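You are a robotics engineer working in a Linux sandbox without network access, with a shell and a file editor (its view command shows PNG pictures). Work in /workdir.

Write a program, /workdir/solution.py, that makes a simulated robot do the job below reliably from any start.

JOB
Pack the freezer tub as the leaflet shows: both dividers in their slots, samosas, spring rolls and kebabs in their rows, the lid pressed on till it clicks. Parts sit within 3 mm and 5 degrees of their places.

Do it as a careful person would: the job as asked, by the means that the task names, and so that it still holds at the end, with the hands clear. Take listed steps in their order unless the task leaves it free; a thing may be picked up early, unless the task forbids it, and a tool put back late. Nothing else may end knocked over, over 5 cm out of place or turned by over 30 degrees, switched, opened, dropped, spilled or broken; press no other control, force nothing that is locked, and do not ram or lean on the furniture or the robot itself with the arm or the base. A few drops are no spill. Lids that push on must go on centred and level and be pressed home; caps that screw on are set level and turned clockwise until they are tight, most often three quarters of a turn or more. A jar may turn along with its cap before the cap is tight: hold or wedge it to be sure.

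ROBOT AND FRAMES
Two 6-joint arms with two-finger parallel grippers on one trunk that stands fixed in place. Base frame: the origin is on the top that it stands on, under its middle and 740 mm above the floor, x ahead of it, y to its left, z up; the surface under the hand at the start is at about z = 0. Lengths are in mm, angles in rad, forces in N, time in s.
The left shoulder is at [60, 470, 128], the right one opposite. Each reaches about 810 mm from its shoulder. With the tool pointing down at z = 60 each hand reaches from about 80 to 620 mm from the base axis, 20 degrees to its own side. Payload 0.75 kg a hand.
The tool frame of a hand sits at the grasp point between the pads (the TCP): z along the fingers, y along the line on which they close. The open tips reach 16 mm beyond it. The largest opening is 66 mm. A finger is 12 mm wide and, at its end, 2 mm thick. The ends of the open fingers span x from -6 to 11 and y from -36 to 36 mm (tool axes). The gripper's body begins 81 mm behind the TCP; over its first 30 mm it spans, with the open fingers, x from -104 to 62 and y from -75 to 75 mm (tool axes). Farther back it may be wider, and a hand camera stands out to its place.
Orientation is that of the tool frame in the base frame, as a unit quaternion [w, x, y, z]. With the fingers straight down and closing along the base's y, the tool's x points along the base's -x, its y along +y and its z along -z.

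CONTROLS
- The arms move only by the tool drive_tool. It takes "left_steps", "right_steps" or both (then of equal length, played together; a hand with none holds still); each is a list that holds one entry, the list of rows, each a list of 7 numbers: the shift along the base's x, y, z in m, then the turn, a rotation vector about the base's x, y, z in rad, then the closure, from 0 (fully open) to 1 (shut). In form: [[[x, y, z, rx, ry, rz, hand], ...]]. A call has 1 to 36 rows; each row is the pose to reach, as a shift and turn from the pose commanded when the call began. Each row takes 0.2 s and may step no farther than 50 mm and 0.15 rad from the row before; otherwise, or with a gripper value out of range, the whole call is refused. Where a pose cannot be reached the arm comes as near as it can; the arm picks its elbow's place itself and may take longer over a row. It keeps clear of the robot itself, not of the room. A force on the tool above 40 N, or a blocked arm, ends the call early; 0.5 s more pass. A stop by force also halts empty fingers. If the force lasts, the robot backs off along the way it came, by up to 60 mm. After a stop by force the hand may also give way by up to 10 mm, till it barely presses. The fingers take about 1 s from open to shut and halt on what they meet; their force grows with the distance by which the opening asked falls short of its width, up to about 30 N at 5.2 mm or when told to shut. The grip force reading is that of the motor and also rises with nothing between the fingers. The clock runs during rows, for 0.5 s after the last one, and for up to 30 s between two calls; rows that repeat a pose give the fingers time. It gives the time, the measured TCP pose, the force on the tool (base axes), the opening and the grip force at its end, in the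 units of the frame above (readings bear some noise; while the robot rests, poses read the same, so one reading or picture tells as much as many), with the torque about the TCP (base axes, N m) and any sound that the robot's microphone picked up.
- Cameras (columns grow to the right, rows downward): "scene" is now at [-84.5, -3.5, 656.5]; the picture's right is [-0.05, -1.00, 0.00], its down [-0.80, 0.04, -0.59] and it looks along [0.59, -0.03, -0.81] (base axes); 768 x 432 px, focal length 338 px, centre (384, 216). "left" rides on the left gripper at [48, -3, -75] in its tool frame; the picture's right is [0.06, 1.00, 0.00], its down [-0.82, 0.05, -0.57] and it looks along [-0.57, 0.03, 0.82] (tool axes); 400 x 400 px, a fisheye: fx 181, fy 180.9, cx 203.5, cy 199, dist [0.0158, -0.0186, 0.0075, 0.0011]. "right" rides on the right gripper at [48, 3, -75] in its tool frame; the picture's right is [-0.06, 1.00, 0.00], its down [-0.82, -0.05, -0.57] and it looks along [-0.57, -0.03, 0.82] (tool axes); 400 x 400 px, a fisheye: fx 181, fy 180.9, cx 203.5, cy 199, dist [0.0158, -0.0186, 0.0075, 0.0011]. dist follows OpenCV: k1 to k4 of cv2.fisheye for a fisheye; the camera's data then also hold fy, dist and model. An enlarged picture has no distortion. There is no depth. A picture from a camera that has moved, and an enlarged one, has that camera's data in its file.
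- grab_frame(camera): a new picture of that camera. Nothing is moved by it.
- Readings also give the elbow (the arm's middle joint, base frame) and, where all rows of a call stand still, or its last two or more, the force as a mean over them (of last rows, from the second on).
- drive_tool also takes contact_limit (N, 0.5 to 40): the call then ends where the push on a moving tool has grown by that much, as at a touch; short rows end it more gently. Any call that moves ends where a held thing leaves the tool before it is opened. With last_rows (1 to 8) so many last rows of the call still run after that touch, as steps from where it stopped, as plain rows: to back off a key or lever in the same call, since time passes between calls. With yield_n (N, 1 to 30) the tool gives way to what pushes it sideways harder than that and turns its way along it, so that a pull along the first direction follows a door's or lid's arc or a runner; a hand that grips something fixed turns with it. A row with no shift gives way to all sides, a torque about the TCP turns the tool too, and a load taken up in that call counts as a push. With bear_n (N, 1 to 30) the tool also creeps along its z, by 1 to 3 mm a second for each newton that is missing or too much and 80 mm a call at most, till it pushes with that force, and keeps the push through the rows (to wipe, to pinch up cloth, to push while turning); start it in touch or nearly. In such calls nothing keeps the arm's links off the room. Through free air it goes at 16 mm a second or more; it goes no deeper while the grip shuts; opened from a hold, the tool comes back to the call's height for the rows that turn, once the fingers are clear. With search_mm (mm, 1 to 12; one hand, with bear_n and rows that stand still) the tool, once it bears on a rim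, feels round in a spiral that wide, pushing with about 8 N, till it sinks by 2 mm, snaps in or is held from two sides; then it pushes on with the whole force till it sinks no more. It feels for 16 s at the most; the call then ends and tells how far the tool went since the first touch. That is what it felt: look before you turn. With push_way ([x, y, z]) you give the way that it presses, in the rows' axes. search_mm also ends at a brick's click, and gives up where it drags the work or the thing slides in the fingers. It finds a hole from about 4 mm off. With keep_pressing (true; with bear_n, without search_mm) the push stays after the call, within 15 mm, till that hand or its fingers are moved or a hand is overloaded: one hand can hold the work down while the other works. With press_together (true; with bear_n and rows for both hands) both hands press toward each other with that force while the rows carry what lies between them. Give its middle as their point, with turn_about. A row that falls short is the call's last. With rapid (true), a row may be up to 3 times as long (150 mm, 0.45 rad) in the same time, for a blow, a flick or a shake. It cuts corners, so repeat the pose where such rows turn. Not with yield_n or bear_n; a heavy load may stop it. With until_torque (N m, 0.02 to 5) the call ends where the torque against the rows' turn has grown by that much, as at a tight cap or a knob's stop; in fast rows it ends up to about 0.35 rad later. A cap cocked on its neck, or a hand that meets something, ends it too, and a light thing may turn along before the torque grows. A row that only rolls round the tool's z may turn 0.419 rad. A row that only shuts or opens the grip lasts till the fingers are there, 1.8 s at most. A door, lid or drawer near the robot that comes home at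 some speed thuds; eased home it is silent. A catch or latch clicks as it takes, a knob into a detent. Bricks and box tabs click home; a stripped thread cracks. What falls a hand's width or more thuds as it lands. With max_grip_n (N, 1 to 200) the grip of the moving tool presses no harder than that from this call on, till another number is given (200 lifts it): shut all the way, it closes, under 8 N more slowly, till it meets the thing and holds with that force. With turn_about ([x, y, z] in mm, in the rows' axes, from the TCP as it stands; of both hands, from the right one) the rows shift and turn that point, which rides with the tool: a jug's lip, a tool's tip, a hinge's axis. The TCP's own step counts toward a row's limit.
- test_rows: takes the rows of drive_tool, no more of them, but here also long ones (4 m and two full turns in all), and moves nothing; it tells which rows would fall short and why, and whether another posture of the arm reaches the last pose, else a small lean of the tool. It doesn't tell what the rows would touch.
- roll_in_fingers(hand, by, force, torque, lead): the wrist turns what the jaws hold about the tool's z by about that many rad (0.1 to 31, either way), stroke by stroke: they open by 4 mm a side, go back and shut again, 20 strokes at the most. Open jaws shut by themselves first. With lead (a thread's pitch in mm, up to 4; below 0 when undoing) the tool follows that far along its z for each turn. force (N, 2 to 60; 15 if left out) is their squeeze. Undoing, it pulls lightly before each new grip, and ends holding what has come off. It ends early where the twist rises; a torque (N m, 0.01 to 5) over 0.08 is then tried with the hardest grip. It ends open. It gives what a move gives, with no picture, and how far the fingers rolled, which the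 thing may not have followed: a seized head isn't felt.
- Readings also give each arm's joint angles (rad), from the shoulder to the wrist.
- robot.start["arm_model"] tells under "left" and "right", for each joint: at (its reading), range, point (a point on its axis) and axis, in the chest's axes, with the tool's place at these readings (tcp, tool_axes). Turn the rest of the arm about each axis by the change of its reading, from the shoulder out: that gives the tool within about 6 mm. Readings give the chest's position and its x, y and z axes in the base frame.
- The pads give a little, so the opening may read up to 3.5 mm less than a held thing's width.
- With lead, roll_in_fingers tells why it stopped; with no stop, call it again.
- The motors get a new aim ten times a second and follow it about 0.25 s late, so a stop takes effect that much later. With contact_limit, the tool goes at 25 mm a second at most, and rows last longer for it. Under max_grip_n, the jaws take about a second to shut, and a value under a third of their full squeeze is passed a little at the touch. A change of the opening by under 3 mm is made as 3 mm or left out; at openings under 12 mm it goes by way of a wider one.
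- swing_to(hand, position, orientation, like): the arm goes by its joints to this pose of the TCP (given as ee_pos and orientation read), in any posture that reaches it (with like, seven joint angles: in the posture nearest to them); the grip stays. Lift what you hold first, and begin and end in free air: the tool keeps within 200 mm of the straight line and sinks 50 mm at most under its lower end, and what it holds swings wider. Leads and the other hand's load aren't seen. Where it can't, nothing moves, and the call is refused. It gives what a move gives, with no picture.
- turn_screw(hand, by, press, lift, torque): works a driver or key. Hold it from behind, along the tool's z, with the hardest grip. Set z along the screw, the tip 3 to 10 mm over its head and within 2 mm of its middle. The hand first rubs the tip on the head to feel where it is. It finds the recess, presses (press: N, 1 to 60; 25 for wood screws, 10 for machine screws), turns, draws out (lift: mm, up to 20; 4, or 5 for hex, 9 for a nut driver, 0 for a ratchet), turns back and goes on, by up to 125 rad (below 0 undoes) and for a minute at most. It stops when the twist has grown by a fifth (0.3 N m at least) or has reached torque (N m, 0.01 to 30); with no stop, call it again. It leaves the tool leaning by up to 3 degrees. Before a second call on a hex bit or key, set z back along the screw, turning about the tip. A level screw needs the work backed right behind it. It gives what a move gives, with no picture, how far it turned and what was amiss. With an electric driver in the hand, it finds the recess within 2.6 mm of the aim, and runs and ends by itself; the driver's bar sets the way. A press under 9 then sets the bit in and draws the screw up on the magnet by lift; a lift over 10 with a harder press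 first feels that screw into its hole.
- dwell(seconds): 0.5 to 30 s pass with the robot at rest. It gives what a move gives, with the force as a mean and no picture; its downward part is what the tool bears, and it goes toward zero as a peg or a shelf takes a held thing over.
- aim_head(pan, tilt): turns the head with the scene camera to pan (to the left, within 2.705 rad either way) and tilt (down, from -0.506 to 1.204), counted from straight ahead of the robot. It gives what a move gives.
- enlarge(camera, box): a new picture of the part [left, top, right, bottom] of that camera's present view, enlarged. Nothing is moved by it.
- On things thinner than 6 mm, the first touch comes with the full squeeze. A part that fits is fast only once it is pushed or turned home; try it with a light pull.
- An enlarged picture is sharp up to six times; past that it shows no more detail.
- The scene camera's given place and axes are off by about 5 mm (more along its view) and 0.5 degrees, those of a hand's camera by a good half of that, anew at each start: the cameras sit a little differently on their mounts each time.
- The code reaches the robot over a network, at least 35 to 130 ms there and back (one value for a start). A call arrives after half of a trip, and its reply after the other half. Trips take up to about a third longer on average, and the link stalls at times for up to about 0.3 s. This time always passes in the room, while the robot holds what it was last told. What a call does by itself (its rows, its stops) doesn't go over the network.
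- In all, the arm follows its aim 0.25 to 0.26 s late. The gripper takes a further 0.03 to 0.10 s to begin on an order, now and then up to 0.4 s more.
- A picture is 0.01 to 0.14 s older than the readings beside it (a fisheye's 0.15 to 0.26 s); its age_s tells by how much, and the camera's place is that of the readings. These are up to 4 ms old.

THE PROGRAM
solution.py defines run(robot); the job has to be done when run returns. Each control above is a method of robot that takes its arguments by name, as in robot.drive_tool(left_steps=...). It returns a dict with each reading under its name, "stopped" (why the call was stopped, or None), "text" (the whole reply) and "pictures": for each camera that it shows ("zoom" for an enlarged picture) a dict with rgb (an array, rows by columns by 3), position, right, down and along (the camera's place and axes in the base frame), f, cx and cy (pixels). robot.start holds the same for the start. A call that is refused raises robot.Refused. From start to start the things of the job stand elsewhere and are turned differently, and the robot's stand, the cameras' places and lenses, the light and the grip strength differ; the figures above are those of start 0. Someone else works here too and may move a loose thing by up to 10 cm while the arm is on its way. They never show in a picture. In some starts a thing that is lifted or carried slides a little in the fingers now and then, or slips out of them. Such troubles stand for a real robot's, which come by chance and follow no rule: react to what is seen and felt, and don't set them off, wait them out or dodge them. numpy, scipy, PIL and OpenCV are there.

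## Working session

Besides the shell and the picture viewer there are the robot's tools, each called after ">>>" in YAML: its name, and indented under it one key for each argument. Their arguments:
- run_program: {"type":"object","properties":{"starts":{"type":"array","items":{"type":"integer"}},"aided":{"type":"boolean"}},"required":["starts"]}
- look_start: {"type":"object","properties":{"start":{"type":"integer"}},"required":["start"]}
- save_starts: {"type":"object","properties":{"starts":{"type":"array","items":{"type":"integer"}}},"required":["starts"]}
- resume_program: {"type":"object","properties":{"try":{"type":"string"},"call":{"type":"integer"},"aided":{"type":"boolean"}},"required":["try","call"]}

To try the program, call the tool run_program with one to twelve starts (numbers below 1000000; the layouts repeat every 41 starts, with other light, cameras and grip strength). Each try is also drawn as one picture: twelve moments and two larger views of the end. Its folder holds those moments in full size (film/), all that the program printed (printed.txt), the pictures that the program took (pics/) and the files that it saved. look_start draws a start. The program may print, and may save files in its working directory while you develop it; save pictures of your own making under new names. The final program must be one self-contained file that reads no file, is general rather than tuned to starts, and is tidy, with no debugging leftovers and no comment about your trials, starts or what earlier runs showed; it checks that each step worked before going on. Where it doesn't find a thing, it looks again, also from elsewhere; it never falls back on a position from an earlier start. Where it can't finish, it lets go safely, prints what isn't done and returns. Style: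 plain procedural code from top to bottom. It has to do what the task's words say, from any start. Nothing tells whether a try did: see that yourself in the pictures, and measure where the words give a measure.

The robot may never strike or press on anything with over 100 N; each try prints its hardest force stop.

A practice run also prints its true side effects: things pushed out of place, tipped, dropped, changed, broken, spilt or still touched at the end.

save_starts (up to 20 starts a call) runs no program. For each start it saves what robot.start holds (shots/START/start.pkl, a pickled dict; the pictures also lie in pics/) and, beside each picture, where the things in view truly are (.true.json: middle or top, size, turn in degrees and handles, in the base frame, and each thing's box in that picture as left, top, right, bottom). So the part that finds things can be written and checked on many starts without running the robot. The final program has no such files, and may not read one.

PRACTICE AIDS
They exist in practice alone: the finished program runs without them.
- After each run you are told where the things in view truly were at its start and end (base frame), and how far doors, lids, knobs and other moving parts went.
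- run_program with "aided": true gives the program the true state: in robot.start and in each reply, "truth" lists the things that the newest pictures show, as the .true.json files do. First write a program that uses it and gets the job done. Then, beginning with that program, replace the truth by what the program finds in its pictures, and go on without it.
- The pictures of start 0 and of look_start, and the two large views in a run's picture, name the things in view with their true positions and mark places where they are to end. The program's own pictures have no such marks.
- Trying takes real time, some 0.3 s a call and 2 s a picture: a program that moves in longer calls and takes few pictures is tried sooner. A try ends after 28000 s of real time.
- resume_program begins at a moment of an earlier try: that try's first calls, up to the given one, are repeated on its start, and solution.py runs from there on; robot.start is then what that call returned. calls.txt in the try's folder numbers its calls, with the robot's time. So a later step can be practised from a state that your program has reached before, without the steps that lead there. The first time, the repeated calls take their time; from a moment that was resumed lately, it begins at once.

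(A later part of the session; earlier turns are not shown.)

```bash
cd /workdir && ls && wc -l src/*.py && cat src/a_geom.py src/b_vision.py
```

```text
__pycache__
an.py
base0.py
build.sh
cmp.py
dev.py
ed.py
mont.py
nt.sh
pics
runs
shots
solution.py
src
start0
t1.py
t10.py
t11.py
t12.py
t13.py
t14.py
t15.py
t16.py
t17.py
t18.py
t19.py
t2.py
t20.py
t21.py
t22.py
t23.py
t24.py
t25.py
t26.py
t27.py
t28.py
t29.py
t3.py
t30.py
t31.py
t32.py
t4.py
t5.py
t6.py
t7.py
t8.py
t9.py
tap.py
tmp
x1.py
x2.py
x3.py
x4.py
x5.py
x6.py
x7.py
x8.py
x9.py
xa.py
  139 src/a_geom.py
  244 src/b_vision.py
  113 src/c_things.py
   61 src/collect.py
   69 src/d_arm.py
  174 src/e_motion.py
  102 src/f_setup.py
  155 src/g_world.py
  134 src/h_plan.py
  257 src/i_act.py
   66 src/j_run.py
 1514 total
"""Pack the freezer tub: two dividers, three rows of food, then the lid.

Poses are 4 x 4 matrices in the base frame, in mm. The arms' readings are too coarse for the job, so
the cameras and the arms are first calibrated on the tub, and each part is then measured by fitting its
outline to the pictures: before the grasp, in the hand and at its place.
"""
import itertools

import cv2
import numpy as np
from scipy.optimize import least_squares
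from scipy.spatial import ConvexHull, cKDTree
from scipy.spatial.transform import Rotation

inv = np.linalg.inv
norm = np.linalg.norm
rad = np.radians
UP = np.array([0.0, 0.0, 1.0])


# ---------------------------------------------------------------- poses

def pose(turn=np.eye(3), place=(0, 0, 0)):
    T = np.eye(4)
    T[:3, :3], T[:3, 3] = turn, place
    return T


def spin(vector):
    return Rotation.from_rotvec(vector).as_matrix()


def flat_pose(x, y, z, yaw=0.0):
    return pose(spin(UP * yaw), (x, y, z))


def small_pose(step):
    return pose(spin(step[3:6]), step[:3])


def nudged(T, step):
    """T shifted along the base's axes and turned about its own origin."""
    return pose(spin(step[3:6]) @ T[:3, :3], T[:3, 3] + step[:3])


def raised(T, height):
    return pose(T[:3, :3], T[:3, 3] + UP * height)


def backed(tool, distance):
    return tool @ flat_pose(0, 0, -distance)


def difference(A, B):
    """The step that nudges B to A."""
    return np.r_[A[:3, 3] - B[:3, 3], Rotation.from_matrix(A[:3, :3] @ B[:3, :3].T).as_rotvec()]


def apply(T, points):
    return np.asarray(points, float) @ T[:3, :3].T + T[:3, 3]


def yaw_of(T):
    return np.arctan2(T[1, 0] - T[0, 1], T[0, 0] + T[1, 1])


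def tilt_of(T):
    return np.arccos(min(1.0, abs(T[2, 2])))


def unit(vectors):
    return vectors / (norm(vectors, axis=-1, keepdims=True) + 1e-12)


def wrap(angle, period=2 * np.pi):
    return (angle + period / 2) % period - period / 2


def pointing_down(yaw=0.0, lean=(0.0, 0.0)):
    """Tool axes with the fingers down, turned by yaw and then leant about the base's x and y."""
    return spin([lean[0], lean[1], 0]) @ spin(UP * yaw) @ np.diag([-1.0, 1.0, -1.0])


# ---------------------------------------------------------------- the arms' geometry

SIDE = {"left": 1, "right": -1}
SHOULDER = {"left": np.array([60.0, 470.0, 128.0]), "right": np.array([60.0, -470.0, 128.0])}
UPPER_ARM, FOREARM, HAND = np.array([60.0, 0.0, 300.0]), 300.0, 199.7
JOINT_LOW = np.array([-3.05, -1.81, 0.04, -3.05, -1.83, -3.05])
JOINT_HIGH = np.array([3.05, 1.22, 3.10, 3.05, 2.19, 3.05])


def about_y(angle):
    c, s = np.cos(angle), np.sin(angle)
    return np.array([[c, 0, s], [0, 1, 0], [-s, 0, c]])


def about_z(angle):
    c, s = np.cos(angle), np.sin(angle)
    return np.array([[c, -s, 0], [s, c, 0], [0, 0, 1]])


def chain(arm, q):
    """The tool's pose at these joint angles, and a point and the direction of each joint's axis."""
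    waist = about_z(q[0])
    upper = waist @ about_y(q[1])
    fore = upper @ about_y(q[2])
    rolled = fore @ about_z(q[3])
    tool = rolled @ about_y(q[4]) @ about_z(q[5])
    elbow = SHOULDER[arm] + upper @ UPPER_ARM
    wrist = elbow + fore[:, 2] * FOREARM
    points = np.array([SHOULDER[arm], SHOULDER[arm], elbow, wrist, wrist, wrist])
    axes = np.array([UP, waist[:, 1], waist[:, 1], fore[:, 2], rolled[:, 1], tool[:, 2]])
    return pose(tool, wrist + tool[:, 2] * HAND), points, axes


def forward(arm, q):
    return chain(arm, q)[0]


def jacobian(arm, q):
    T, points, axes = chain(arm, q)
    return np.c_[np.cross(axes, T[:3, 3] - points), axes].T


def backward(arm, T):
    """Joint angles for a tool pose, with the elbow up; NaN where it is out of reach."""
    wrist = T[:3, 3] - T[:3, 2] * HAND - SHOULDER[arm]
    span, upper = norm(wrist), norm(UPPER_ARM)
    if not 100 < span < upper + FOREARM - 1:
        return np.full(6, np.nan)
    waist = np.arctan2(wrist[1], wrist[0])
    slope = np.arctan2(np.hypot(wrist[0], wrist[1]), wrist[2])
    rise = np.arccos((upper ** 2 + span ** 2 - FOREARM ** 2) / (2 * upper * span))
    drop = np.arccos((FOREARM ** 2 + span ** 2 - upper ** 2) / (2 * FOREARM * span))
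    shoulder = slope - rise - np.arctan2(UPPER_ARM[0], UPPER_ARM[2])
    rest = (about_z(waist) @ about_y(slope + drop)).T @ T[:3, :3]
    return np.array([waist, shoulder, slope + drop - shoulder, np.arctan2(rest[1, 2], rest[0, 2]),
                     np.arccos(np.clip(rest[2, 2], -1, 1)), np.arctan2(rest[2, 1], -rest[2, 0])])


# ---------------------------------------------------------------- pictures

WOOD = np.array([0.21, 0.33])


def project(picture, points):
    """Pixels of points that are given in the camera's frame."""
    flat, depth = points[..., :2], points[..., 2:]
    if picture.get("model") == "fisheye":
        radius = norm(flat, axis=-1, keepdims=True) + 1e-9
        angle = np.arctan2(radius, depth)
        flat = flat / radius * angle * np.polyval([*picture["dist"][::-1], 1], angle ** 2)
    else:
        flat = flat / np.maximum(depth, 1e-3)
    return flat * [picture["f"], picture.get("fy", picture["f"])] + [picture["cx"], picture["cy"]]


def pixels_of(picture, points):
    return project(picture, apply(inv(picture["eye"]), points))


def in_view(picture, pixels, rim=3):
    height, width = picture["rgb"].shape[:2]
    inside = (pixels > rim).all(-1) & (pixels < [width - rim, height - rim]).all(-1)
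    if picture.get("model") == "fisheye":
        inside &= norm(pixels - [picture["cx"], picture["cy"]], axis=-1) < 0.485 * width - rim
    return inside


def sample(image, pixels):
    return cv2.remap(image, pixels.astype(np.float32), None, cv2.INTER_LINEAR, borderMode=cv2.BORDER_REPLICATE)


def colours(rgb, blur):
    """Redness, yellowness and brightness on a log scale: the first two hardly change in a shadow."""
    log = np.log(cv2.GaussianBlur(rgb.astype(np.float32), (0, 0), blur) + 4)
    return log[..., 0] - log[..., 1], log[..., 1] - log[..., 2], log[..., 1]


def colour_cast(rgb):
    """The colour that this camera gives the wooden table."""
    red, yellow, light = colours(rgb, 1.5)
    hues = np.c_[red.ravel(), yellow.ravel()][(light.ravel() > 4.2) & (rgb.max(2).ravel() < 250)]
    wood = WOOD
    for width in (0.2, 0.12, 0.08):
        close = hues[norm(hues - wood, axis=1) < width]
        wood = np.median(close, 0) if len(close) else wood
    return wood


def ramp(values, zero, one):
    return np.clip((values - zero) / (one - zero), 0, 1)


def cue(picture, name):
    """An image that is high on the named material and low around it."""
    if name not in picture:
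        red, yellow, light = colours(picture["rgb"], 0.7 if name in ("bright", "dark") else 1.0)
        red, yellow = red - picture["cast"][0], yellow - picture["cast"][1]
        warm = ramp(red + yellow, -0.35, -0.08) * ramp(light, 2.9, 3.4)
        if name == "pastry":
            image = warm * ramp(yellow - 2 * red, 0.01, 0.11) * ramp(yellow, 0.75, 0.55)
        elif name == "meat":
            image = warm * ramp(red - 0.25 * yellow, 0.02, 0.11) * ramp(yellow, -0.25, -0.1)
            size = int(2.5 * picture["f"] / picture["range"]) * 2 + 1
            image = cv2.morphologyEx(image.astype(np.float32), cv2.MORPH_CLOSE,
                                     cv2.getStructuringElement(cv2.MORPH_ELLIPSE, (size, size)))
        elif name == "teal":
            image = ramp(yellow - red, -0.03, 0.3) * ramp(red, -0.18, -0.28)
        elif name == "mat":
            image = ramp(red + yellow, -0.15, -0.55)
        else:
            image = np.exp(light) / cv2.GaussianBlur(np.exp(light), (0, 0), 10) * (2.5 if name == "bright" else -2.5)
        picture[name] = image.astype(np.float32)
    return picture[name]


def top_view(picture, name, height, corner, size, scale):
    """The cue as it would lie on a level plane; rows run along x and columns along y, from corner on."""
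    rows, columns = np.mgrid[:size[0], :size[1]]
    points = np.dstack([corner[0] + rows * scale, corner[1] + columns * scale, np.full(size, height)])
    pixels = pixels_of(picture, points)
    return np.where(in_view(picture, pixels, 0), sample(cue(picture, name), pixels), np.float32(np.nan))


# ---------------------------------------------------------------- outlines and fitting them

def box_points(x, y, z):
    return np.array(list(itertools.product(x, y, z)), float)


def block(points):
    """A convex body as its planes: a point lies inside where all of them give less than zero."""
    return np.unique(ConvexHull(points).equations.round(5), axis=0)


def box(x, y, z):
    return np.c_[np.vstack([-np.eye(3), np.eye(3)]), [x[0], y[0], z[0], -x[1], -y[1], -z[1]]]


def surface(points, step=2.0):
    """Points spread evenly over a convex body."""
    spots = []
    for corners in points[ConvexHull(points).simplices]:
        count = int(norm(corners - np.roll(corners, 1, 0), axis=1).max() / step * 1.5) + 1
        first, second = np.triu_indices(count + 1)
        spots.append(np.c_[first, second - first, count - second] / count @ corners)
    spots = np.vstack(spots)
    return spots[np.unique((spots / step).round(), axis=0, return_index=True)[1]]


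def moved_blocks(T, blocks):
    back = inv(T)
    return [planes @ back for planes in blocks]


def hidden(origin, points, blocks, margin):
    """Which points a block hides from the origin."""
    covered = np.zeros(len(points), bool)
    for planes in blocks:
        start = planes[:, :3] @ origin + planes[:, 3] - margin
        slope = (points - origin) @ planes[:, :3].T + 1e-9
        cut = -start / slope
        covered |= np.where(slope < 0, cut, 0).max(1).clip(0) < np.where(slope > 0, cut, 1).min(1).clip(None, 1)
    return covered


def line(start, end, step):
    """Points along an edge, each with the edge's direction. Seen from above, the thing lies on its left."""
    start, end = np.array(start, float), np.array(end, float)
    shares = np.linspace(0, 1, max(2, int(norm(end - start) / step) + 1))[:, None]
    return np.c_[start + shares * (end - start), np.tile(unit(end - start), (len(shares), 1))]


def rectangle(half_x, half_y, z, corner, step):
    turns = np.array([[1, 0, 0], [0, 1, 0], [-1, 0, 0], [0, -1, 0], [1, 0, 0]])
    half = np.array([half_x, half_y, 0])
    return np.vstack([line(out * half - along * (half - corner) + UP * z, out * half + along * (half - corner) + UP * z, step)
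                      for out, along in zip(turns, turns[1:])])


def silhouette(points, M, count=60, least=0):
    """Points and directions along the outline of a convex body that lies at M in the camera's frame."""
    seen = apply(M, points)
    way = unit(unit(seen).mean(0))
    if (seen @ way).min() < 1:
        way = -M[:3, 2]
    across = unit(np.cross(way, [0.6, 0.8, 0]))
    flat = seen @ np.c_[np.cross(way, across), across] / np.maximum(seen @ way, 1)[:, None]
    ring = cv2.convexHull((flat * 1000).astype(np.float32), returnPoints=False).ravel()
    ring = np.r_[ring, ring[0]]
    length = np.r_[0, np.cumsum(norm(np.diff(flat[ring], axis=0), axis=1))]
    marks = (np.arange(count) + 0.5) / count * length[-1]
    marks = np.r_[marks, (length[:-1] + np.outer((np.arange(least) + 1) / (least + 1), np.diff(length))).ravel()]
    side = np.searchsorted(length, marks) - 1
    along = points[ring[side + 1]] - points[ring[side]]
    share = (marks - length[side]) / (length[side + 1] - length[side] + 1e-12)
    return np.c_[points[ring[side]] + share[:, None] * along, unit(along)]


def find_edges(picture, name, edges, M, reach):
    """For the edge points in sight: where the cue drops most within reach (mm) of them, and by how much."""
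    points = apply(M, edges[:, :3])
    at = project(picture, points)
    keep = in_view(picture, at) & (points[:, 2] > 0)
    keep[keep] = ~hidden(picture["eye"][:3, 3], apply(picture["eye"], points[keep]), picture["blocks"], 1.0 + reach / 3)
    edges, points, at = edges[keep], points[keep], at[keep]
    if not len(edges):
        return np.zeros((0, 9))
    out = unit(project(picture, points + 0.1 * edges[:, 3:] @ M[:3, :3].T) - at) @ [[0, 1], [-1, 0]]
    scale = picture["f"] / norm(points, axis=1)
    width = np.maximum(reach * scale, 2.0)
    steps = np.linspace(-1, 1, 41)
    spots = at[:, None] + (width[:, None] * steps)[..., None] * out[:, None]
    gap = (np.maximum(1.2, width / 8)[:, None] * out)[:, None]
    drop = sample(cue(picture, name), spots - gap) - sample(cue(picture, name), spots + gap)
    best = (drop * (1 - 0.3 * steps ** 2)).argmax(1)
    rows = np.arange(len(best))
    strength = drop[rows, best] * (np.abs(steps[best]) < 1)
    return np.c_[edges[:, :3], spots[rows, best], out, np.maximum(0.5, 0.3 * scale), strength]


def align(views, placed, x, reaches):
    """Refine the unknowns x, each about 1 at most, so that outlines lie on the edges in pictures.

    A view is a picture and an outline; placed(x) gives each outline's pose in its camera's frame.
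    Returns the unknowns and the share of the outlines that was found.
    """
    for reach in reaches:
        found = [np.vstack([find_edges(picture, name, edges, M, reach) for name, edges in outline(M)])
                 for (picture, outline), M in zip(views, placed(x))]

        def misses(values):
            return np.concatenate([((project(picture, apply(M, f[:, :3])) - f[:, 3:5]) * f[:, 5:7]).sum(1) / f[:, 7]
                                   for (picture, _), M, f in zip(views, placed(values), found)])

        trust = ramp(np.vstack(found)[:, 8], 0.08, 0.3)
        start, miss = x, misses(x)
        slopes = np.array([misses(x + 1e-3 * step) - miss for step in np.eye(len(x))]).T / 1e-3
        spread = max(1.0, reach / 1.5)
        for width in (3, 2, 1.5, 1.5):
            left = (miss + slopes @ (x - start)) / spread
            weights = 0.3 * trust / (1 + (left / width) ** 2) / spread ** 2
            x = np.linalg.solve(slopes.T @ (slopes * weights[:, None]) + np.eye(len(x)),
                                slopes.T @ (weights * (slopes @ start - miss)))
    good = (trust > 0.5) & (np.abs(misses(x)) < 3)
    return x, good.sum() / max(len(good), 20)


def locate(pictures, outline, T, spread, reaches):
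    """A thing's pose, from a guess T that is off by about spread (shifts and turns, base axes)."""
    eyes = [inv(picture["eye"]) for picture in pictures]
    x, share = align([(picture, outline) for picture in pictures],
                     lambda x: [eye @ nudged(T, x * spread) for eye in eyes], np.zeros(6), reaches)
    return nudged(T, x * spread), share


def candidates(picture, name, points, height, yaws, count, hollow=False):
    """The likeliest level poses of a body at this height: where its outline has the cue inside and not around it."""
    scale, corner, size = 2.5, np.array([40.0, -800.0]), (250, 640)
    level = height + points[:, 2].mean()
    view = top_view(picture, name, level, corner, size, scale)
    middle = corner + scale * np.argwhere(np.isfinite(view)).mean(0)
    view = np.nan_to_num(view, nan=np.nanpercentile(view, 30))
    eye, scores, gap = picture["eye"][:3, 3], [], 1 + int(np.ptp(points[:, :2], axis=0).min() / 100)
    for yaw in yaws:
        rays = apply(flat_pose(*middle, height, yaw), points) - eye
        shadow = ((eye + rays * (level - eye[2]) / rays[:, 2:])[:, :2] - middle) / scale
        half = np.abs(shadow).max(0).astype(int) + 2 * gap + 4
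        inside = np.zeros(2 * half + 1, np.float32)
        ring = cv2.convexHull(((shadow + half)[:, ::-1] * 8).round().astype(np.int32))
        cv2.fillConvexPoly(inside, ring, 1, shift=3)
        if hollow:
            inside -= cv2.erode(inside, np.ones((7, 7)))
        around = cv2.dilate(inside, np.ones((4 * gap + 5,) * 2)) - cv2.dilate(inside, np.ones((2 * gap + 1,) * 2))
        scores.append(cv2.filter2D(view, -1, inside / inside.sum() - around / around.sum(), borderType=cv2.BORDER_REPLICATE))
    best, turn, poses = np.max(scores, 0), np.argmax(scores, 0), []
    while len(poses) < count and (best.max() > 0.3 or not poses):
        row, column = np.unravel_index(best.argmax(), size)
        poses.append(flat_pose(*corner + scale * np.array([row, column]), height, yaws[turn[row, column]]))
        cv2.circle(best, (int(column), int(row)), 9, -1, -1)
    return poses
```

```bash
cd /workdir && cat src/c_things.py src/d_arm.py src/e_motion.py src/f_setup.py
```

```text
# ---------------------------------------------------------------- the parts
# The tub's frame has its origin under its middle, x toward the far wall and y toward the samosas.
# A food's and a divider's frame has its origin in the middle of it; the lid's lies under its middle.

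MAT_X, MAT_Y, MAT_TOP = 170.0, 430.0, 12.0
TUB_X, TUB_Y, TUB_TOP, TUB_WALL, TUB_FLOOR = 113.2, 135.2, 42.0, 2.8, 4.0
SLOTS = (49.0, -56.0)
RIBS = [(x, 61, 121) for x in (-36, 36)] + [(x, *y) for x in (-54, 0, 54) for y in ((-43.5, 36.5), (-123, -67))]
LID_X, LID_Y, SKIRT = 116.6, 138.7, 11.0
LEAFLET_WIDTH, LEAFLET_LEAN, LEAFLET_FOOT = 420.0, 0.423, 208.0


def rounded(outline, height, power, inset):
    """A convex body with this outline at half its height, which draws in toward the top and the bottom."""
    angles = np.linspace(-np.pi / 2, np.pi / 2, 9)
    bend = lambda values: np.sign(values) * np.abs(values) ** (2 / power)
    return np.vstack([np.c_[outline * (1 - np.array(inset) * (1 - bend(np.cos(angle)))),
                            np.full(len(outline), height / 2 * bend(np.sin(angle)))] for angle in angles])


def rounded_polygon(corners, radius):
    angles = np.arange(24) * np.pi / 12
    ways = np.c_[np.cos(angles + 0.13), np.sin(angles + 0.13)]
    return np.array(corners)[(ways @ np.array(corners).T).argmax(1)] + radius * ways


def slab(half_x, half_y, radius, layers):
    """A box with round corners, built of layers that are each given by their height and inset."""
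    corners = list(itertools.product((radius - half_x, half_x - radius), (radius - half_y, half_y - radius)))
    return np.vstack([np.c_[rounded_polygon(corners, radius - inset), np.full(24, z)] for z, inset in layers])


MAT = slab(MAT_X, MAT_Y, 5, [(0, 4), (1.2, 1.4), (4, 0), (8, 0), (10.8, 1.2), (12, 4)])
TUB = slab(TUB_X, TUB_Y, 4, [(0, 3.9), (1.2, 1.2), (4, 0), (TUB_TOP, 0)])
TUB_RIM = rectangle(TUB_X, TUB_Y, TUB_TOP, 8, 4)
KNOB = slab(8, 34, 2.5, [(SKIRT, 0), (26.5, 0), (28.3, 0.7), (29, 2.4)])

SHAPES = {
    "divider": box_points((-109.5, 109.5), (-1.5, 1.5), (-18, 18)),
    "samosa": rounded(rounded_polygon([29.7 * about_z(k * 2 * np.pi / 3)[:2, 0] for k in range(3)], 3.95), 21, 1.75, 0.49),
    "spring roll": rounded(rounded_polygon(list(itertools.product((-33.8, 33.8), (-8.1, 8.1))), 5.35), 22.6, 2.45, (0.08, 0.88)),
    "kebab": rounded(rounded_polygon([(0, 0)], 20.65), 18, 2.75, 0.37),
    "lid": box_points((-LID_X, LID_X), (-LID_Y, LID_Y), (0, SKIRT)),
}
SURFACES = {kind: surface(KNOB if kind == "lid" else points) for kind, points in SHAPES.items()}
MATERIAL = {"divider": "teal", "samosa": "pastry", "spring roll": "pastry", "kebab": "meat", "lid": "teal"}
SYMMETRY = {"divider": 2, "samosa": 3, "spring roll": 2, "kebab": 24, "lid": 2}
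FOODS = ("samosa", "spring roll", "kebab")

PLACES = ([("divider", flat_pose(0, y, TUB_FLOOR + 18)) for y in SLOTS]
          + [("samosa", flat_pose(x + 0.3, 91, TUB_FLOOR + 10.5)) for x in (72, 0, -72)]
          + [("spring roll", flat_pose(x, -3.5, TUB_FLOOR + 11.5, np.pi / 2)) for x in (81, 27, -27, -81)]
          + [("kebab", flat_pose(x, -94.8, TUB_FLOOR + 9)) for x in (81, 27, -27, -81)]
          + [("lid", flat_pose(0, 0, TUB_TOP - SKIRT + 3.4))])

TUB_WALLS = ([box(sorted((side * TUB_X, side * (TUB_X - TUB_WALL))), (-TUB_Y, TUB_Y), (0, TUB_TOP)) for side in (1, -1)]
             + [box((-TUB_X, TUB_X), sorted((side * TUB_Y, side * (TUB_Y - TUB_WALL))), (0, TUB_TOP)) for side in (1, -1)])
TUB_FITTINGS = ([box((-TUB_X, TUB_X), (-TUB_Y, TUB_Y), (0, TUB_FLOOR))]
                + [box((x - 1.5, x + 1.5), y, (0, TUB_FLOOR + 4)) for x, *y in RIBS]
                + [box(x, (y - 5, y + 5), (0, 38)) for x in ((-TUB_X, -103), (103, TUB_X)) for y in SLOTS])
RACK = [box((-84, 84), (-35, 35), (0, 20))] + [box((x - 9, x + 9), (y - 5, y + 5), (0, 33)) for x in (-67, 67) for y in (-20, 20)]
MAT_SLABS = [box((-MAT_X + inset, MAT_X - inset), (-MAT_Y + inset, MAT_Y - inset), (0, top)) for inset, top in ((0, 9.5), (1.5, MAT_TOP))]
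LEAFLET = [box((0, 60), (-LEAFLET_WIDTH / 2, LEAFLET_WIDTH / 2), (0, 300))]
TABLE_AND_ROBOT = ([box((-1000, 1000), (-1500, 1500), (-50, 0)), box((-40, 50), (-45, 45), (0, 700))]
                   + [box((x - half, x + half), (y - half, y + half), (0, top))
                      for x, y, _ in SHOULDER.values() for half, top in ((90, 20), (55, 190))])
SOLIDS = {"divider": [box((-109.5, 109.5), (-1.5, 1.5), (-18, 18))],
          "lid": [box((-LID_X, LID_X), (-LID_Y, LID_Y), (0, SKIRT)), box((-8, 8), (-34, 34), (0, 29))]}


def outline_of(kind):
    counts = {"divider": (100, 5), "lid": (240, 0)}.get(kind, (60, 0))
    bodies = [(SHAPES[kind], *counts)] + [(KNOB, 40, 0)] * (kind == "lid")
    return lambda M: [(MATERIAL[kind], silhouette(points, M, count, least)) for points, count, least in bodies]


def mat_outline(M):
    return [("mat", silhouette(MAT, M, 240))]


def tub_outline(M):
    return [("bright", silhouette(TUB, M, 240))]


def rim_outline(M):
    return [("bright", TUB_RIM)]


# ---------------------------------------------------------------- the hand, in its tool frame

TIP, TIP_MIDDLE = 15.8, 3.5
MOUNT = {name: pose(Rotation.from_matrix([[0.0585 * side, -0.8162, -0.5748], [0.9983, 0.0483 * side, 0.033 * side],
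                                          [0.0009 * side, -0.5757, 0.8177]]).as_matrix(), (47.7, -2.3 * side, -75.6))
         for name, side in SIDE.items()}
PALM = block(box_points((-104, 20), (-75, 75), (-200, -66)))


def finger_points(opening, side, length=75.0):
    """One finger: a wedge that widens from its tip upward."""
    return np.vstack([box_points((-1.4 - 0.362 * h, 8.5 + 0.2 * h),
                                 side * (opening / 2 + np.array([0.1 * h, 1.6 + 0.44 * h])), (TIP - h,)) for h in (0, length)])


FINGER = block(finger_points(0, 1))
FINGER_EDGES = np.linspace(*finger_points(0, 1).reshape(2, 4, 3), 51).reshape(-1, 3)
BODY = np.vstack([rectangle(87, 75, z, 0, 8)[:, :3] - [17, 0, 0] for z in (-72, -110, -150)])
RAIL = np.vstack([rectangle(43, 75, z, 0, 8)[:, :3] + [7, 0, 0] for z in (-80, -110)])


def hand_blocks(opening):
    return [PALM] + [block(finger_points(opening, side)) for side in (1, -1)]


# ---------------------------------------------------------------- what an arm's readings mean
# An arm is a dict. Its "errors" are the offsets of its joints, of the hand on the wrist and of its base.

ERROR_SPREAD = np.array([0.025] * 6 + [4, 4, 4, 0.02, 0.02, 0.02] + [6, 6, 2])


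def true_pose(arm, q, errors=None):
    errors = arm["errors"] if errors is None else errors
    return pose(place=errors[12:]) @ forward(arm["name"], q + errors[:6]) @ small_pose(errors[6:12])


def joints_for(arm, T):
    errors = arm["errors"]
    return backward(arm["name"], pose(place=-errors[12:]) @ T @ inv(small_pose(errors[6:12]))) - errors[:6]


def fit_mount(arm, pictures):
    """Where the hand's camera sits, from pictures of the fingers at different openings."""
    spread = np.array([3, 3, 3, 0.004, 0.004, 0.004])
    nominal = MOUNT[arm["name"]]
    pictures = [dict(picture, eye=nominal, blocks=[]) for picture in pictures for side in (1, -1)]
    places = [pose(np.diag([1.0, side, 1.0]), (0, side * picture["opening"] / 2, 0))
              for picture, side in zip(pictures, itertools.cycle((1, -1)))]

    def outline(M):
        edges = silhouette(finger_points(0, 1, 45), M)
        return [("dark", edges[edges[:, 2] > TIP - 38])]

    x, share = align([(picture, outline) for picture in pictures], lambda x: [inv(nudged(nominal, x * spread)) @ T for T in places],
                        np.zeros(6), (8, 6, 4, 2, 1, 0.5))
    return nudged(nominal, x * spread), share


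def aimed(picture, marks):
    """The camera's pose, turned so that the landmarks' outlines lie best on the picture's edges."""
    turns = Rotation.from_rotvec(rad(list(itertools.product(np.arange(-8, 8.1, 1), repeat=3)))).as_matrix()
    score = np.zeros(len(turns))
    for outline, T in marks:
        M = inv(picture["eye"]) @ T
        (name, edges), = outline(M)
        edges = edges[~hidden(picture["eye"][:3, 3], apply(T, edges[:, :3]), picture["blocks"], 4)][::3]
        rays = unit(apply(M, edges[:, :3]))
        out = unit(np.cross(rays, edges[:, 3:] @ M[:3, :3].T))
        soft = cv2.GaussianBlur(cue(picture, name), (0, 0), 1.5)
        inner, outer = (project(picture, (rays + shift * out) @ turns) for shift in (-0.02, 0.02))
        score += ((sample(soft, inner) - sample(soft, outer)).clip(0, 0.8) * in_view(picture, outer)).sum(1)
    return picture["eye"] @ pose(turns[score.argmax()])


def fit_errors(arm, pictures, marks):
    """The arm's errors, from pictures of landmarks taken at known joint angles, and the share of them found."""
    def eyes(x):
        return [true_pose(arm, picture["q"], x * ERROR_SPREAD) @ arm["mount"] for picture in pictures]

    def misses(x):
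        return np.concatenate([x] + [difference(eye, seen) * [0.3, 0.3, 0.3, 100, 100, 100] for eye, seen in zip(eyes(x), sighted)])

    sighted, spread = [], np.array([8, 8, 8, 0.02, 0.02, 0.02])
    for picture in pictures:
        eye = aimed(picture, marks)
        x, _ = align([(picture, outline) for outline, _ in marks],
                     lambda x: [inv(nudged(eye, x * spread)) @ T for _, T in marks], np.zeros(6), (10, 8, 6, 4, 3))
        sighted.append(nudged(eye, x * spread))
    x = least_squares(misses, np.zeros(len(ERROR_SPREAD)), loss="soft_l1", max_nfev=30).x
    x, share = align([(picture, outline) for picture in pictures for outline, _ in marks],
                     lambda x: [inv(eye) @ T for eye in eyes(x) for _, T in marks], x, (6, 4, 3, 2, 1.5))
    return x * ERROR_SPREAD, share


# ---------------------------------------------------------------- moving an arm
# The joints are soft and stick: one moves only while its command leads it by a certain angle.
# So each row carries that lead, and what is still missing after a move is learnt as a "trim".

FULL_OPENING = 66.0


def take_reading(arm, reply):
    name = arm["name"]
    w, x, y, z = reply[name + "_orientation"]
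    read = pose(Rotation.from_quat([x, y, z, w]).as_matrix(), reply[name + "_ee_pos"])
    q = np.array(reply[name + "_joint angles"])[[0, 1, 3, 4, 5, 6]] * joint_signs(name)
    arm["q"] = q + np.linalg.lstsq(jacobian(name, q), difference(read, forward(name, q)), rcond=1e-5)[0]
    arm["tool"] = true_pose(arm, arm["q"])
    arm["opening"] = reply[name + "_gripper_width"]
    arm["force"] = np.array(reply[name + "_force"])


def joint_signs(name):
    return np.array([-SIDE[name], 1, 1, -SIDE[name], 1, -SIDE[name]])


def lead(q, ways):
    """How far the command must lie from joints that are to move these ways (1 or -1), or to rest (0)."""
    reach = (UPPER_ARM @ about_y(q[1])[0] + FOREARM * np.sin(q[1] + q[2])) / 500
    sag = np.array([0, -2.5 - 15 * reach, -8, 0, 0, 0])
    friction = np.array([2.4, 6 + 6 * reach, 7, 2, 2.8, 1.5])
    return (sag + ways * friction) / 1000


def swing(robot, arm, T):
    """Go to a pose in free air, in the usual posture; the command is known exactly after it."""
    q = joints_for(arm, T)
    arm["command"] = forward(arm["name"], q + lead(q, 0))
    x, y, z, w = Rotation.from_matrix(arm["command"][:3, :3]).as_quat()
    like = np.insert(q * joint_signs(arm["name"]), 2, 0)
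    reply = robot.swing_to(hand=arm["name"], position=arm["command"][:3, 3].tolist(), orientation=[w, x, y, z], like=like.tolist())
    take_reading(arm, reply)
    arm["stopped"] = reply["stopped"]


def send(robot, arm, commands, **options):
    """Play commanded poses as rows, in as many calls as it takes. False if the robot stopped or fell short."""
    rows = []
    for command in commands:
        last = rows[-1] if rows else arm["command"]
        step = difference(command, last)
        parts = int(max(norm(step[:3]) / 45, norm(step[3:]) / 0.14)) + 1
        rows += [nudged(last, step * (part + 1) / parts) for part in range(parts)]
    for first in range(0, len(rows), 20):
        batch = rows[first:first + 20]
        steps = [[*(difference(command, arm["command"]) * [1e-3, 1e-3, 1e-3, 1, 1, 1]).tolist(), float(arm["closure"])]
                 for command in batch]
        reply = robot.drive_tool(**{arm["name"] + "_steps": [steps]}, **options)
        take_reading(arm, reply)
        arm["command"], arm["reply"] = batch[-1], reply
        arm["heard"] += reply.get("heard") or ""
        if reply["stopped"]:
            arm["command"], arm["stopped"] = forward(arm["name"], arm["q"]), reply["stopped"]
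        if reply["stopped"] or "out of reach" in reply["text"]:
            note("   SHORT", [v for k, v in reply.items() if "reach" in k])  #D
            return False
    return True


def follow(robot, arm, path, **options):
    """Lead the joints through a list of angles, and let the command come to rest on the last."""
    if not np.isfinite(path).all():
        return False
    last, joints, aims = arm["q"], np.arange(6), []
    for q in path:
        ways = np.sign(q - last).astype(int) * (np.abs(q - last) > 3e-4)
        aims.append(q + lead(q, ways) + arm["trim"][ways, joints])
        last = q
    jog = np.array([0, 0.004, 0, 0, 0, 0]) * (ways[1] == 0)
    aims += [aims[-1] + jog, aims[-1] - jog, last + lead(last, 0)]
    done = send(robot, arm, [forward(arm["name"], aim) for aim in aims], **options)
    if done and not arm["stopped"] and np.abs(last - arm["q"]).max() < 0.015:
        arm["trim"][ways, joints] += 0.5 * (last - arm["q"]).clip(-0.005, 0.005) * (ways != 0)
        arm["trim"] = arm["trim"].clip(-0.008, 0.008)
    return done


def straight(arm, T, step=12.0, start=None):
    """Joint angles along the straight line to T; the last steps are short."""
    start = arm["tool"] if start is None else start
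    way = difference(T, start)
    count = int(max(norm(way[:3]) / step, norm(way[3:]) / 0.08)) + 1
    shares = np.r_[np.arange(1, count), count - 0.4, count] / count
    return [joints_for(arm, nudged(start, way * share)) for share in shares]


def within_reach(arm, T, span=575):
    """T, drawn toward the shoulder as far as the arm's length demands."""
    wrist = T[:3, 3] - T[:3, 2] * HAND - SHOULDER[arm["name"]] - arm["errors"][12:]
    allowed = np.sqrt(span ** 2 - wrist[2] ** 2) / norm(wrist[:2])
    return nudged(T, np.r_[wrist[:2] * min(0, allowed - 1), 0, 0, 0, 0])


def across(arm, start, end):
    """Joint angles along the straight line between two poses; the tool turns the way that its joints allow."""
    first, last = joints_for(arm, start), joints_for(arm, end)
    if not np.isfinite(last - first).all():
        return [last - first]
    count = int(max(np.abs(last - first) / [0.08, 0.08, 0.1, 0.12, 0.12, 0.12])) + 2
    path = []
    for share in np.arange(1, count + 1) / count:
        T = true_pose(arm, first + share * (last - first))
        path.append(joints_for(arm, within_reach(arm, pose(T[:3, :3], (start + share * (end - start))[:3, 3]), 592)))
    return path


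def travel(robot, arm, T, height=110):
    start, end = (within_reach(arm, raised(P, max(0, height - P[2, 3])), 592) for P in (arm["tool"], T))
    path = straight(arm, start, 25) + across(arm, start, end)
    return follow(robot, arm, path + (straight(arm, T, 20, end) if end[2, 3] > T[2, 3] else []))


def settle(robot, arm, T, close=0.5, level=1.0, tries=5):
    """Bring the tool to T: to within close (mm) sideways and level in height. The wrist makes the finest moves."""
    for _ in range(tries):
        miss = difference(T, arm["tool"])
        if norm(miss[:2]) < close and abs(miss[2]) < level and abs(miss[5]) < 0.005 and norm(miss[3:5]) < 0.015:
            return True
        slopes = jacobian(arm["name"], arm["q"] + arm["errors"][:6])
        step = np.r_[0, 0, 0, np.linalg.solve(slopes[[0, 1, 5], 3:], miss[[0, 1, 5]])]
        left = miss - slopes @ step
        if abs(left[2]) > level or norm(left[3:5]) > 0.012:
            step = joints_for(arm, T) - arm["q"]
        if not follow(robot, arm, [arm["q"] + step * (np.abs(step) > 8e-4)]):
            break
    return norm(difference(T, arm["tool"])[:3]) < 2 * max(close, level)


def wriggle(robot, arm, tool, top, bottom, radius, turns):
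    """Sink from one height above a pose to another, while the wrist leads the tool round in widening circles."""
    path = []
    for share in np.arange(1, 8 * turns + 1) / (8 * turns):
        q = joints_for(arm, raised(tool, top + share * (bottom - top)))
        circle = radius * min(1, 2 * share) * about_z(2 * np.pi * turns * share)[:, 0]
        path.append(q + np.r_[0, 0, 0, np.linalg.solve(jacobian(arm["name"], q)[[0, 1, 5], 3:], circle)])
    return follow(robot, arm, path + [joints_for(arm, raised(tool, bottom))])


def set_opening(robot, arm, opening, force=200, rows=1):
    arm["closure"] = 1 - opening / FULL_OPENING
    send(robot, arm, [arm["command"]] * rows, max_grip_n=force)


# ---------------------------------------------------------------- taking pictures

def hand_picture(robot, arm, box=None):
    reply = robot.enlarge(camera=arm["name"], box=box) if box else robot.grab_frame(camera=arm["name"])
    return dict(next(iter(reply["pictures"].values())), eye=arm["tool"] @ arm["mount"], cast=arm["cast"], range=110,
                q=arm["q"], opening=arm["opening"], blocks=moved_blocks(arm["tool"], hand_blocks(arm["opening"])))


def box_around(picture, points, least=0):
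    """The part of a camera's view that shows these points."""
    pixels = pixels_of(picture, points)
    middle, half = (pixels.max(0) + pixels.min(0)) / 2, np.maximum(np.ptp(pixels, axis=0), least) / 2
    size = np.array(picture["rgb"].shape[1::-1])
    return [int(value) for value in np.r_[(middle - half).clip(0, size - 30), (middle + half).clip(30, size)]]


def close_up(robot, arm, points):
    return hand_picture(robot, arm, box_around(dict(arm["lens"], eye=arm["tool"] @ arm["mount"]), points))


def scene_picture(robot, scene, points):
    zoom = robot.enlarge(camera="scene", box=box_around(scene, points))["pictures"]["zoom"]
    return dict(zoom, eye=scene["eye"], cast=scene["cast"], range=750, blocks=[])


# ---------------------------------------------------------------- calibration

def rest_pose(arm):
    return pose(pointing_down(), (300, SIDE[arm["name"]] * 560, 200))


def new_arm(robot, name):
    arm = {"name": name, "errors": np.zeros(len(ERROR_SPREAD)), "mount": MOUNT[name], "cast": WOOD, "closure": 0.0,
           "trim": np.zeros((3, 6)), "heard": ""}
    swing(robot, arm, rest_pose(arm))
    arm["lens"] = hand_picture(robot, arm)
    arm["cast"] = colour_cast(hand_picture(robot, arm, [80, 40, 320, 280])["rgb"])
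    return arm


def tub_picture(robot, scene, tub):
    return scene_picture(robot, scene, apply(tub, box_points((-135, 135), (-160, 160), (0, 50))))


def table_pictures(robot, scene):
    return [scene_picture(robot, scene, box_points((80, 660), y, (0,))) for y in ((-170, 520), (-660, 130))]


def fit_tub(picture, tub):
    spread = np.array([5, 5, 1e-3, 1e-5, 1e-5, 0.03])
    tub, _ = locate([picture], tub_outline, tub, 2 * spread, (14, 10, 6, 4))
    return locate([picture], rim_outline, tub, spread, (4, 3, 2, 1.5))


def search_tub(picture):
    return fit_tub(picture, candidates(picture, "bright", TUB, MAT_TOP, rad(np.arange(-45, 46, 3)), 1)[0])[0]


def calibrate_scene(robot):
    """The scene camera's place, corrected so that the mat and the tub's rim are level and at their heights."""
    robot.aim_head(pan=0.0, tilt=1.0)
    scene = robot.grab_frame(camera="scene")["pictures"]["scene"]
    axes = Rotation.from_matrix(np.c_[scene["right"], scene["down"], scene["along"]]).as_matrix()
    scene = dict(scene, eye=pose(axes, scene["position"]), cast=WOOD, range=750, blocks=[])
    halves = table_pictures(robot, scene)
    scene["cast"] = colour_cast(np.vstack([picture["rgb"] for picture in halves]))
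    mat, = candidates(scene, "mat", MAT, 0, rad(np.arange(-6, 7, 1)), 1)
    mat, _ = locate([scene], mat_outline, mat, np.array([10, 10, 1e-3, 1e-5, 1e-5, 0.03]), (14, 10, 6))
    tub = search_tub(scene)
    close = tub_picture(robot, scene, tub)
    tub, _ = fit_tub(close, tub)
    views = [(dict(picture, cast=scene["cast"]), mat_outline) for picture in halves] + [(close, rim_outline)]

    def corrected(x):
        return (nudged(scene["eye"], np.r_[0, 0, 8 * x[0], 0.01 * x[1:3], 0]),
                nudged(mat, np.r_[15 * x[3:5], 0, 0, 0, 0.03 * x[5]]), nudged(tub, np.r_[15 * x[6:8], 0, 0, 0, 0.03 * x[8]]))

    def placed(x):
        eye, *things = corrected(x)
        return [inv(eye) @ things[k] for k in (0, 0, 1)]

    x, share = align(views, placed, np.zeros(9), (8, 6, 6, 4, 3, 2, 1.5))
    eye, mat, tub = corrected(x)
    return dict(scene, eye=eye), mat, tub, share


def calibration_poses(arm, mat, tub):
    side = SIDE[arm["name"]]
    around_tub = [(-40, 0, 170, 0, 0, 0), (-60, 40, 120, 0, 0, 0), (-20, 70, 130, -60, 0, 0), (-50, -10, 130, 50, 0, 0),
                  (0, 30, 120, 0, -15, 10), (-30, 70, 120, -100, 0, 0)]
    around_mat = [(60, 330, 120, 40, 0, 0), (-130, 260, 120, 110, 0, 0), (-200, 60, 120, -40, 0, 0)]
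    return [within_reach(arm, pose(pointing_down(rad(side * yaw), rad([side * roll, pitch])), (T[0, 3] + x, T[1, 3] + side * y, z)))
            for T, views in ((tub, around_tub), (mat, around_mat)) for x, y, z, yaw, roll, pitch in views]


def calibrate_arm(robot, arm, mat, tub):
    pictures = []
    for T in calibration_poses(arm, mat, tub):
        travel(robot, arm, T)
        if not pictures:
            fingers = []
            for opening in (26, FULL_OPENING):
                set_opening(robot, arm, opening, rows=3)
                fingers.append(hand_picture(robot, arm, [110, 110, 290, 290]))
            arm["mount"], share = fit_mount(arm, fingers)
        pictures.append(hand_picture(robot, arm))
    travel(robot, arm, rest_pose(arm))
    return pictures


def calibrate(robot, arms):
    """Calibrate the scene camera and both arms; an arm is done again if the tub was moved meanwhile."""
    scene, mat, tub, share = calibrate_scene(robot)
    world = {"scene": scene, "mat": mat, "tub": tub, "leaflet": find_leaflet(scene, mat), "parts": []}
    for arm in arms:
        for _ in range(3):
            tub = world["tub"]
            pictures = calibrate_arm(robot, arm, mat, tub)
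            find_tub(robot, world)
            arm["errors"], share = fit_errors(arm, pictures, [(tub_outline, world["tub"]), (mat_outline, mat)])
            take_reading(arm, arm["reply"])
            note(arm["name"], "calibrated", share, "tub moved", difference(world["tub"], tub)[:2], np.degrees(arm["errors"][:6]))  #D
            if share > 0.7 and norm((world["tub"] - tub)[:3, 3]) < 1.5:
                break
    return world
```

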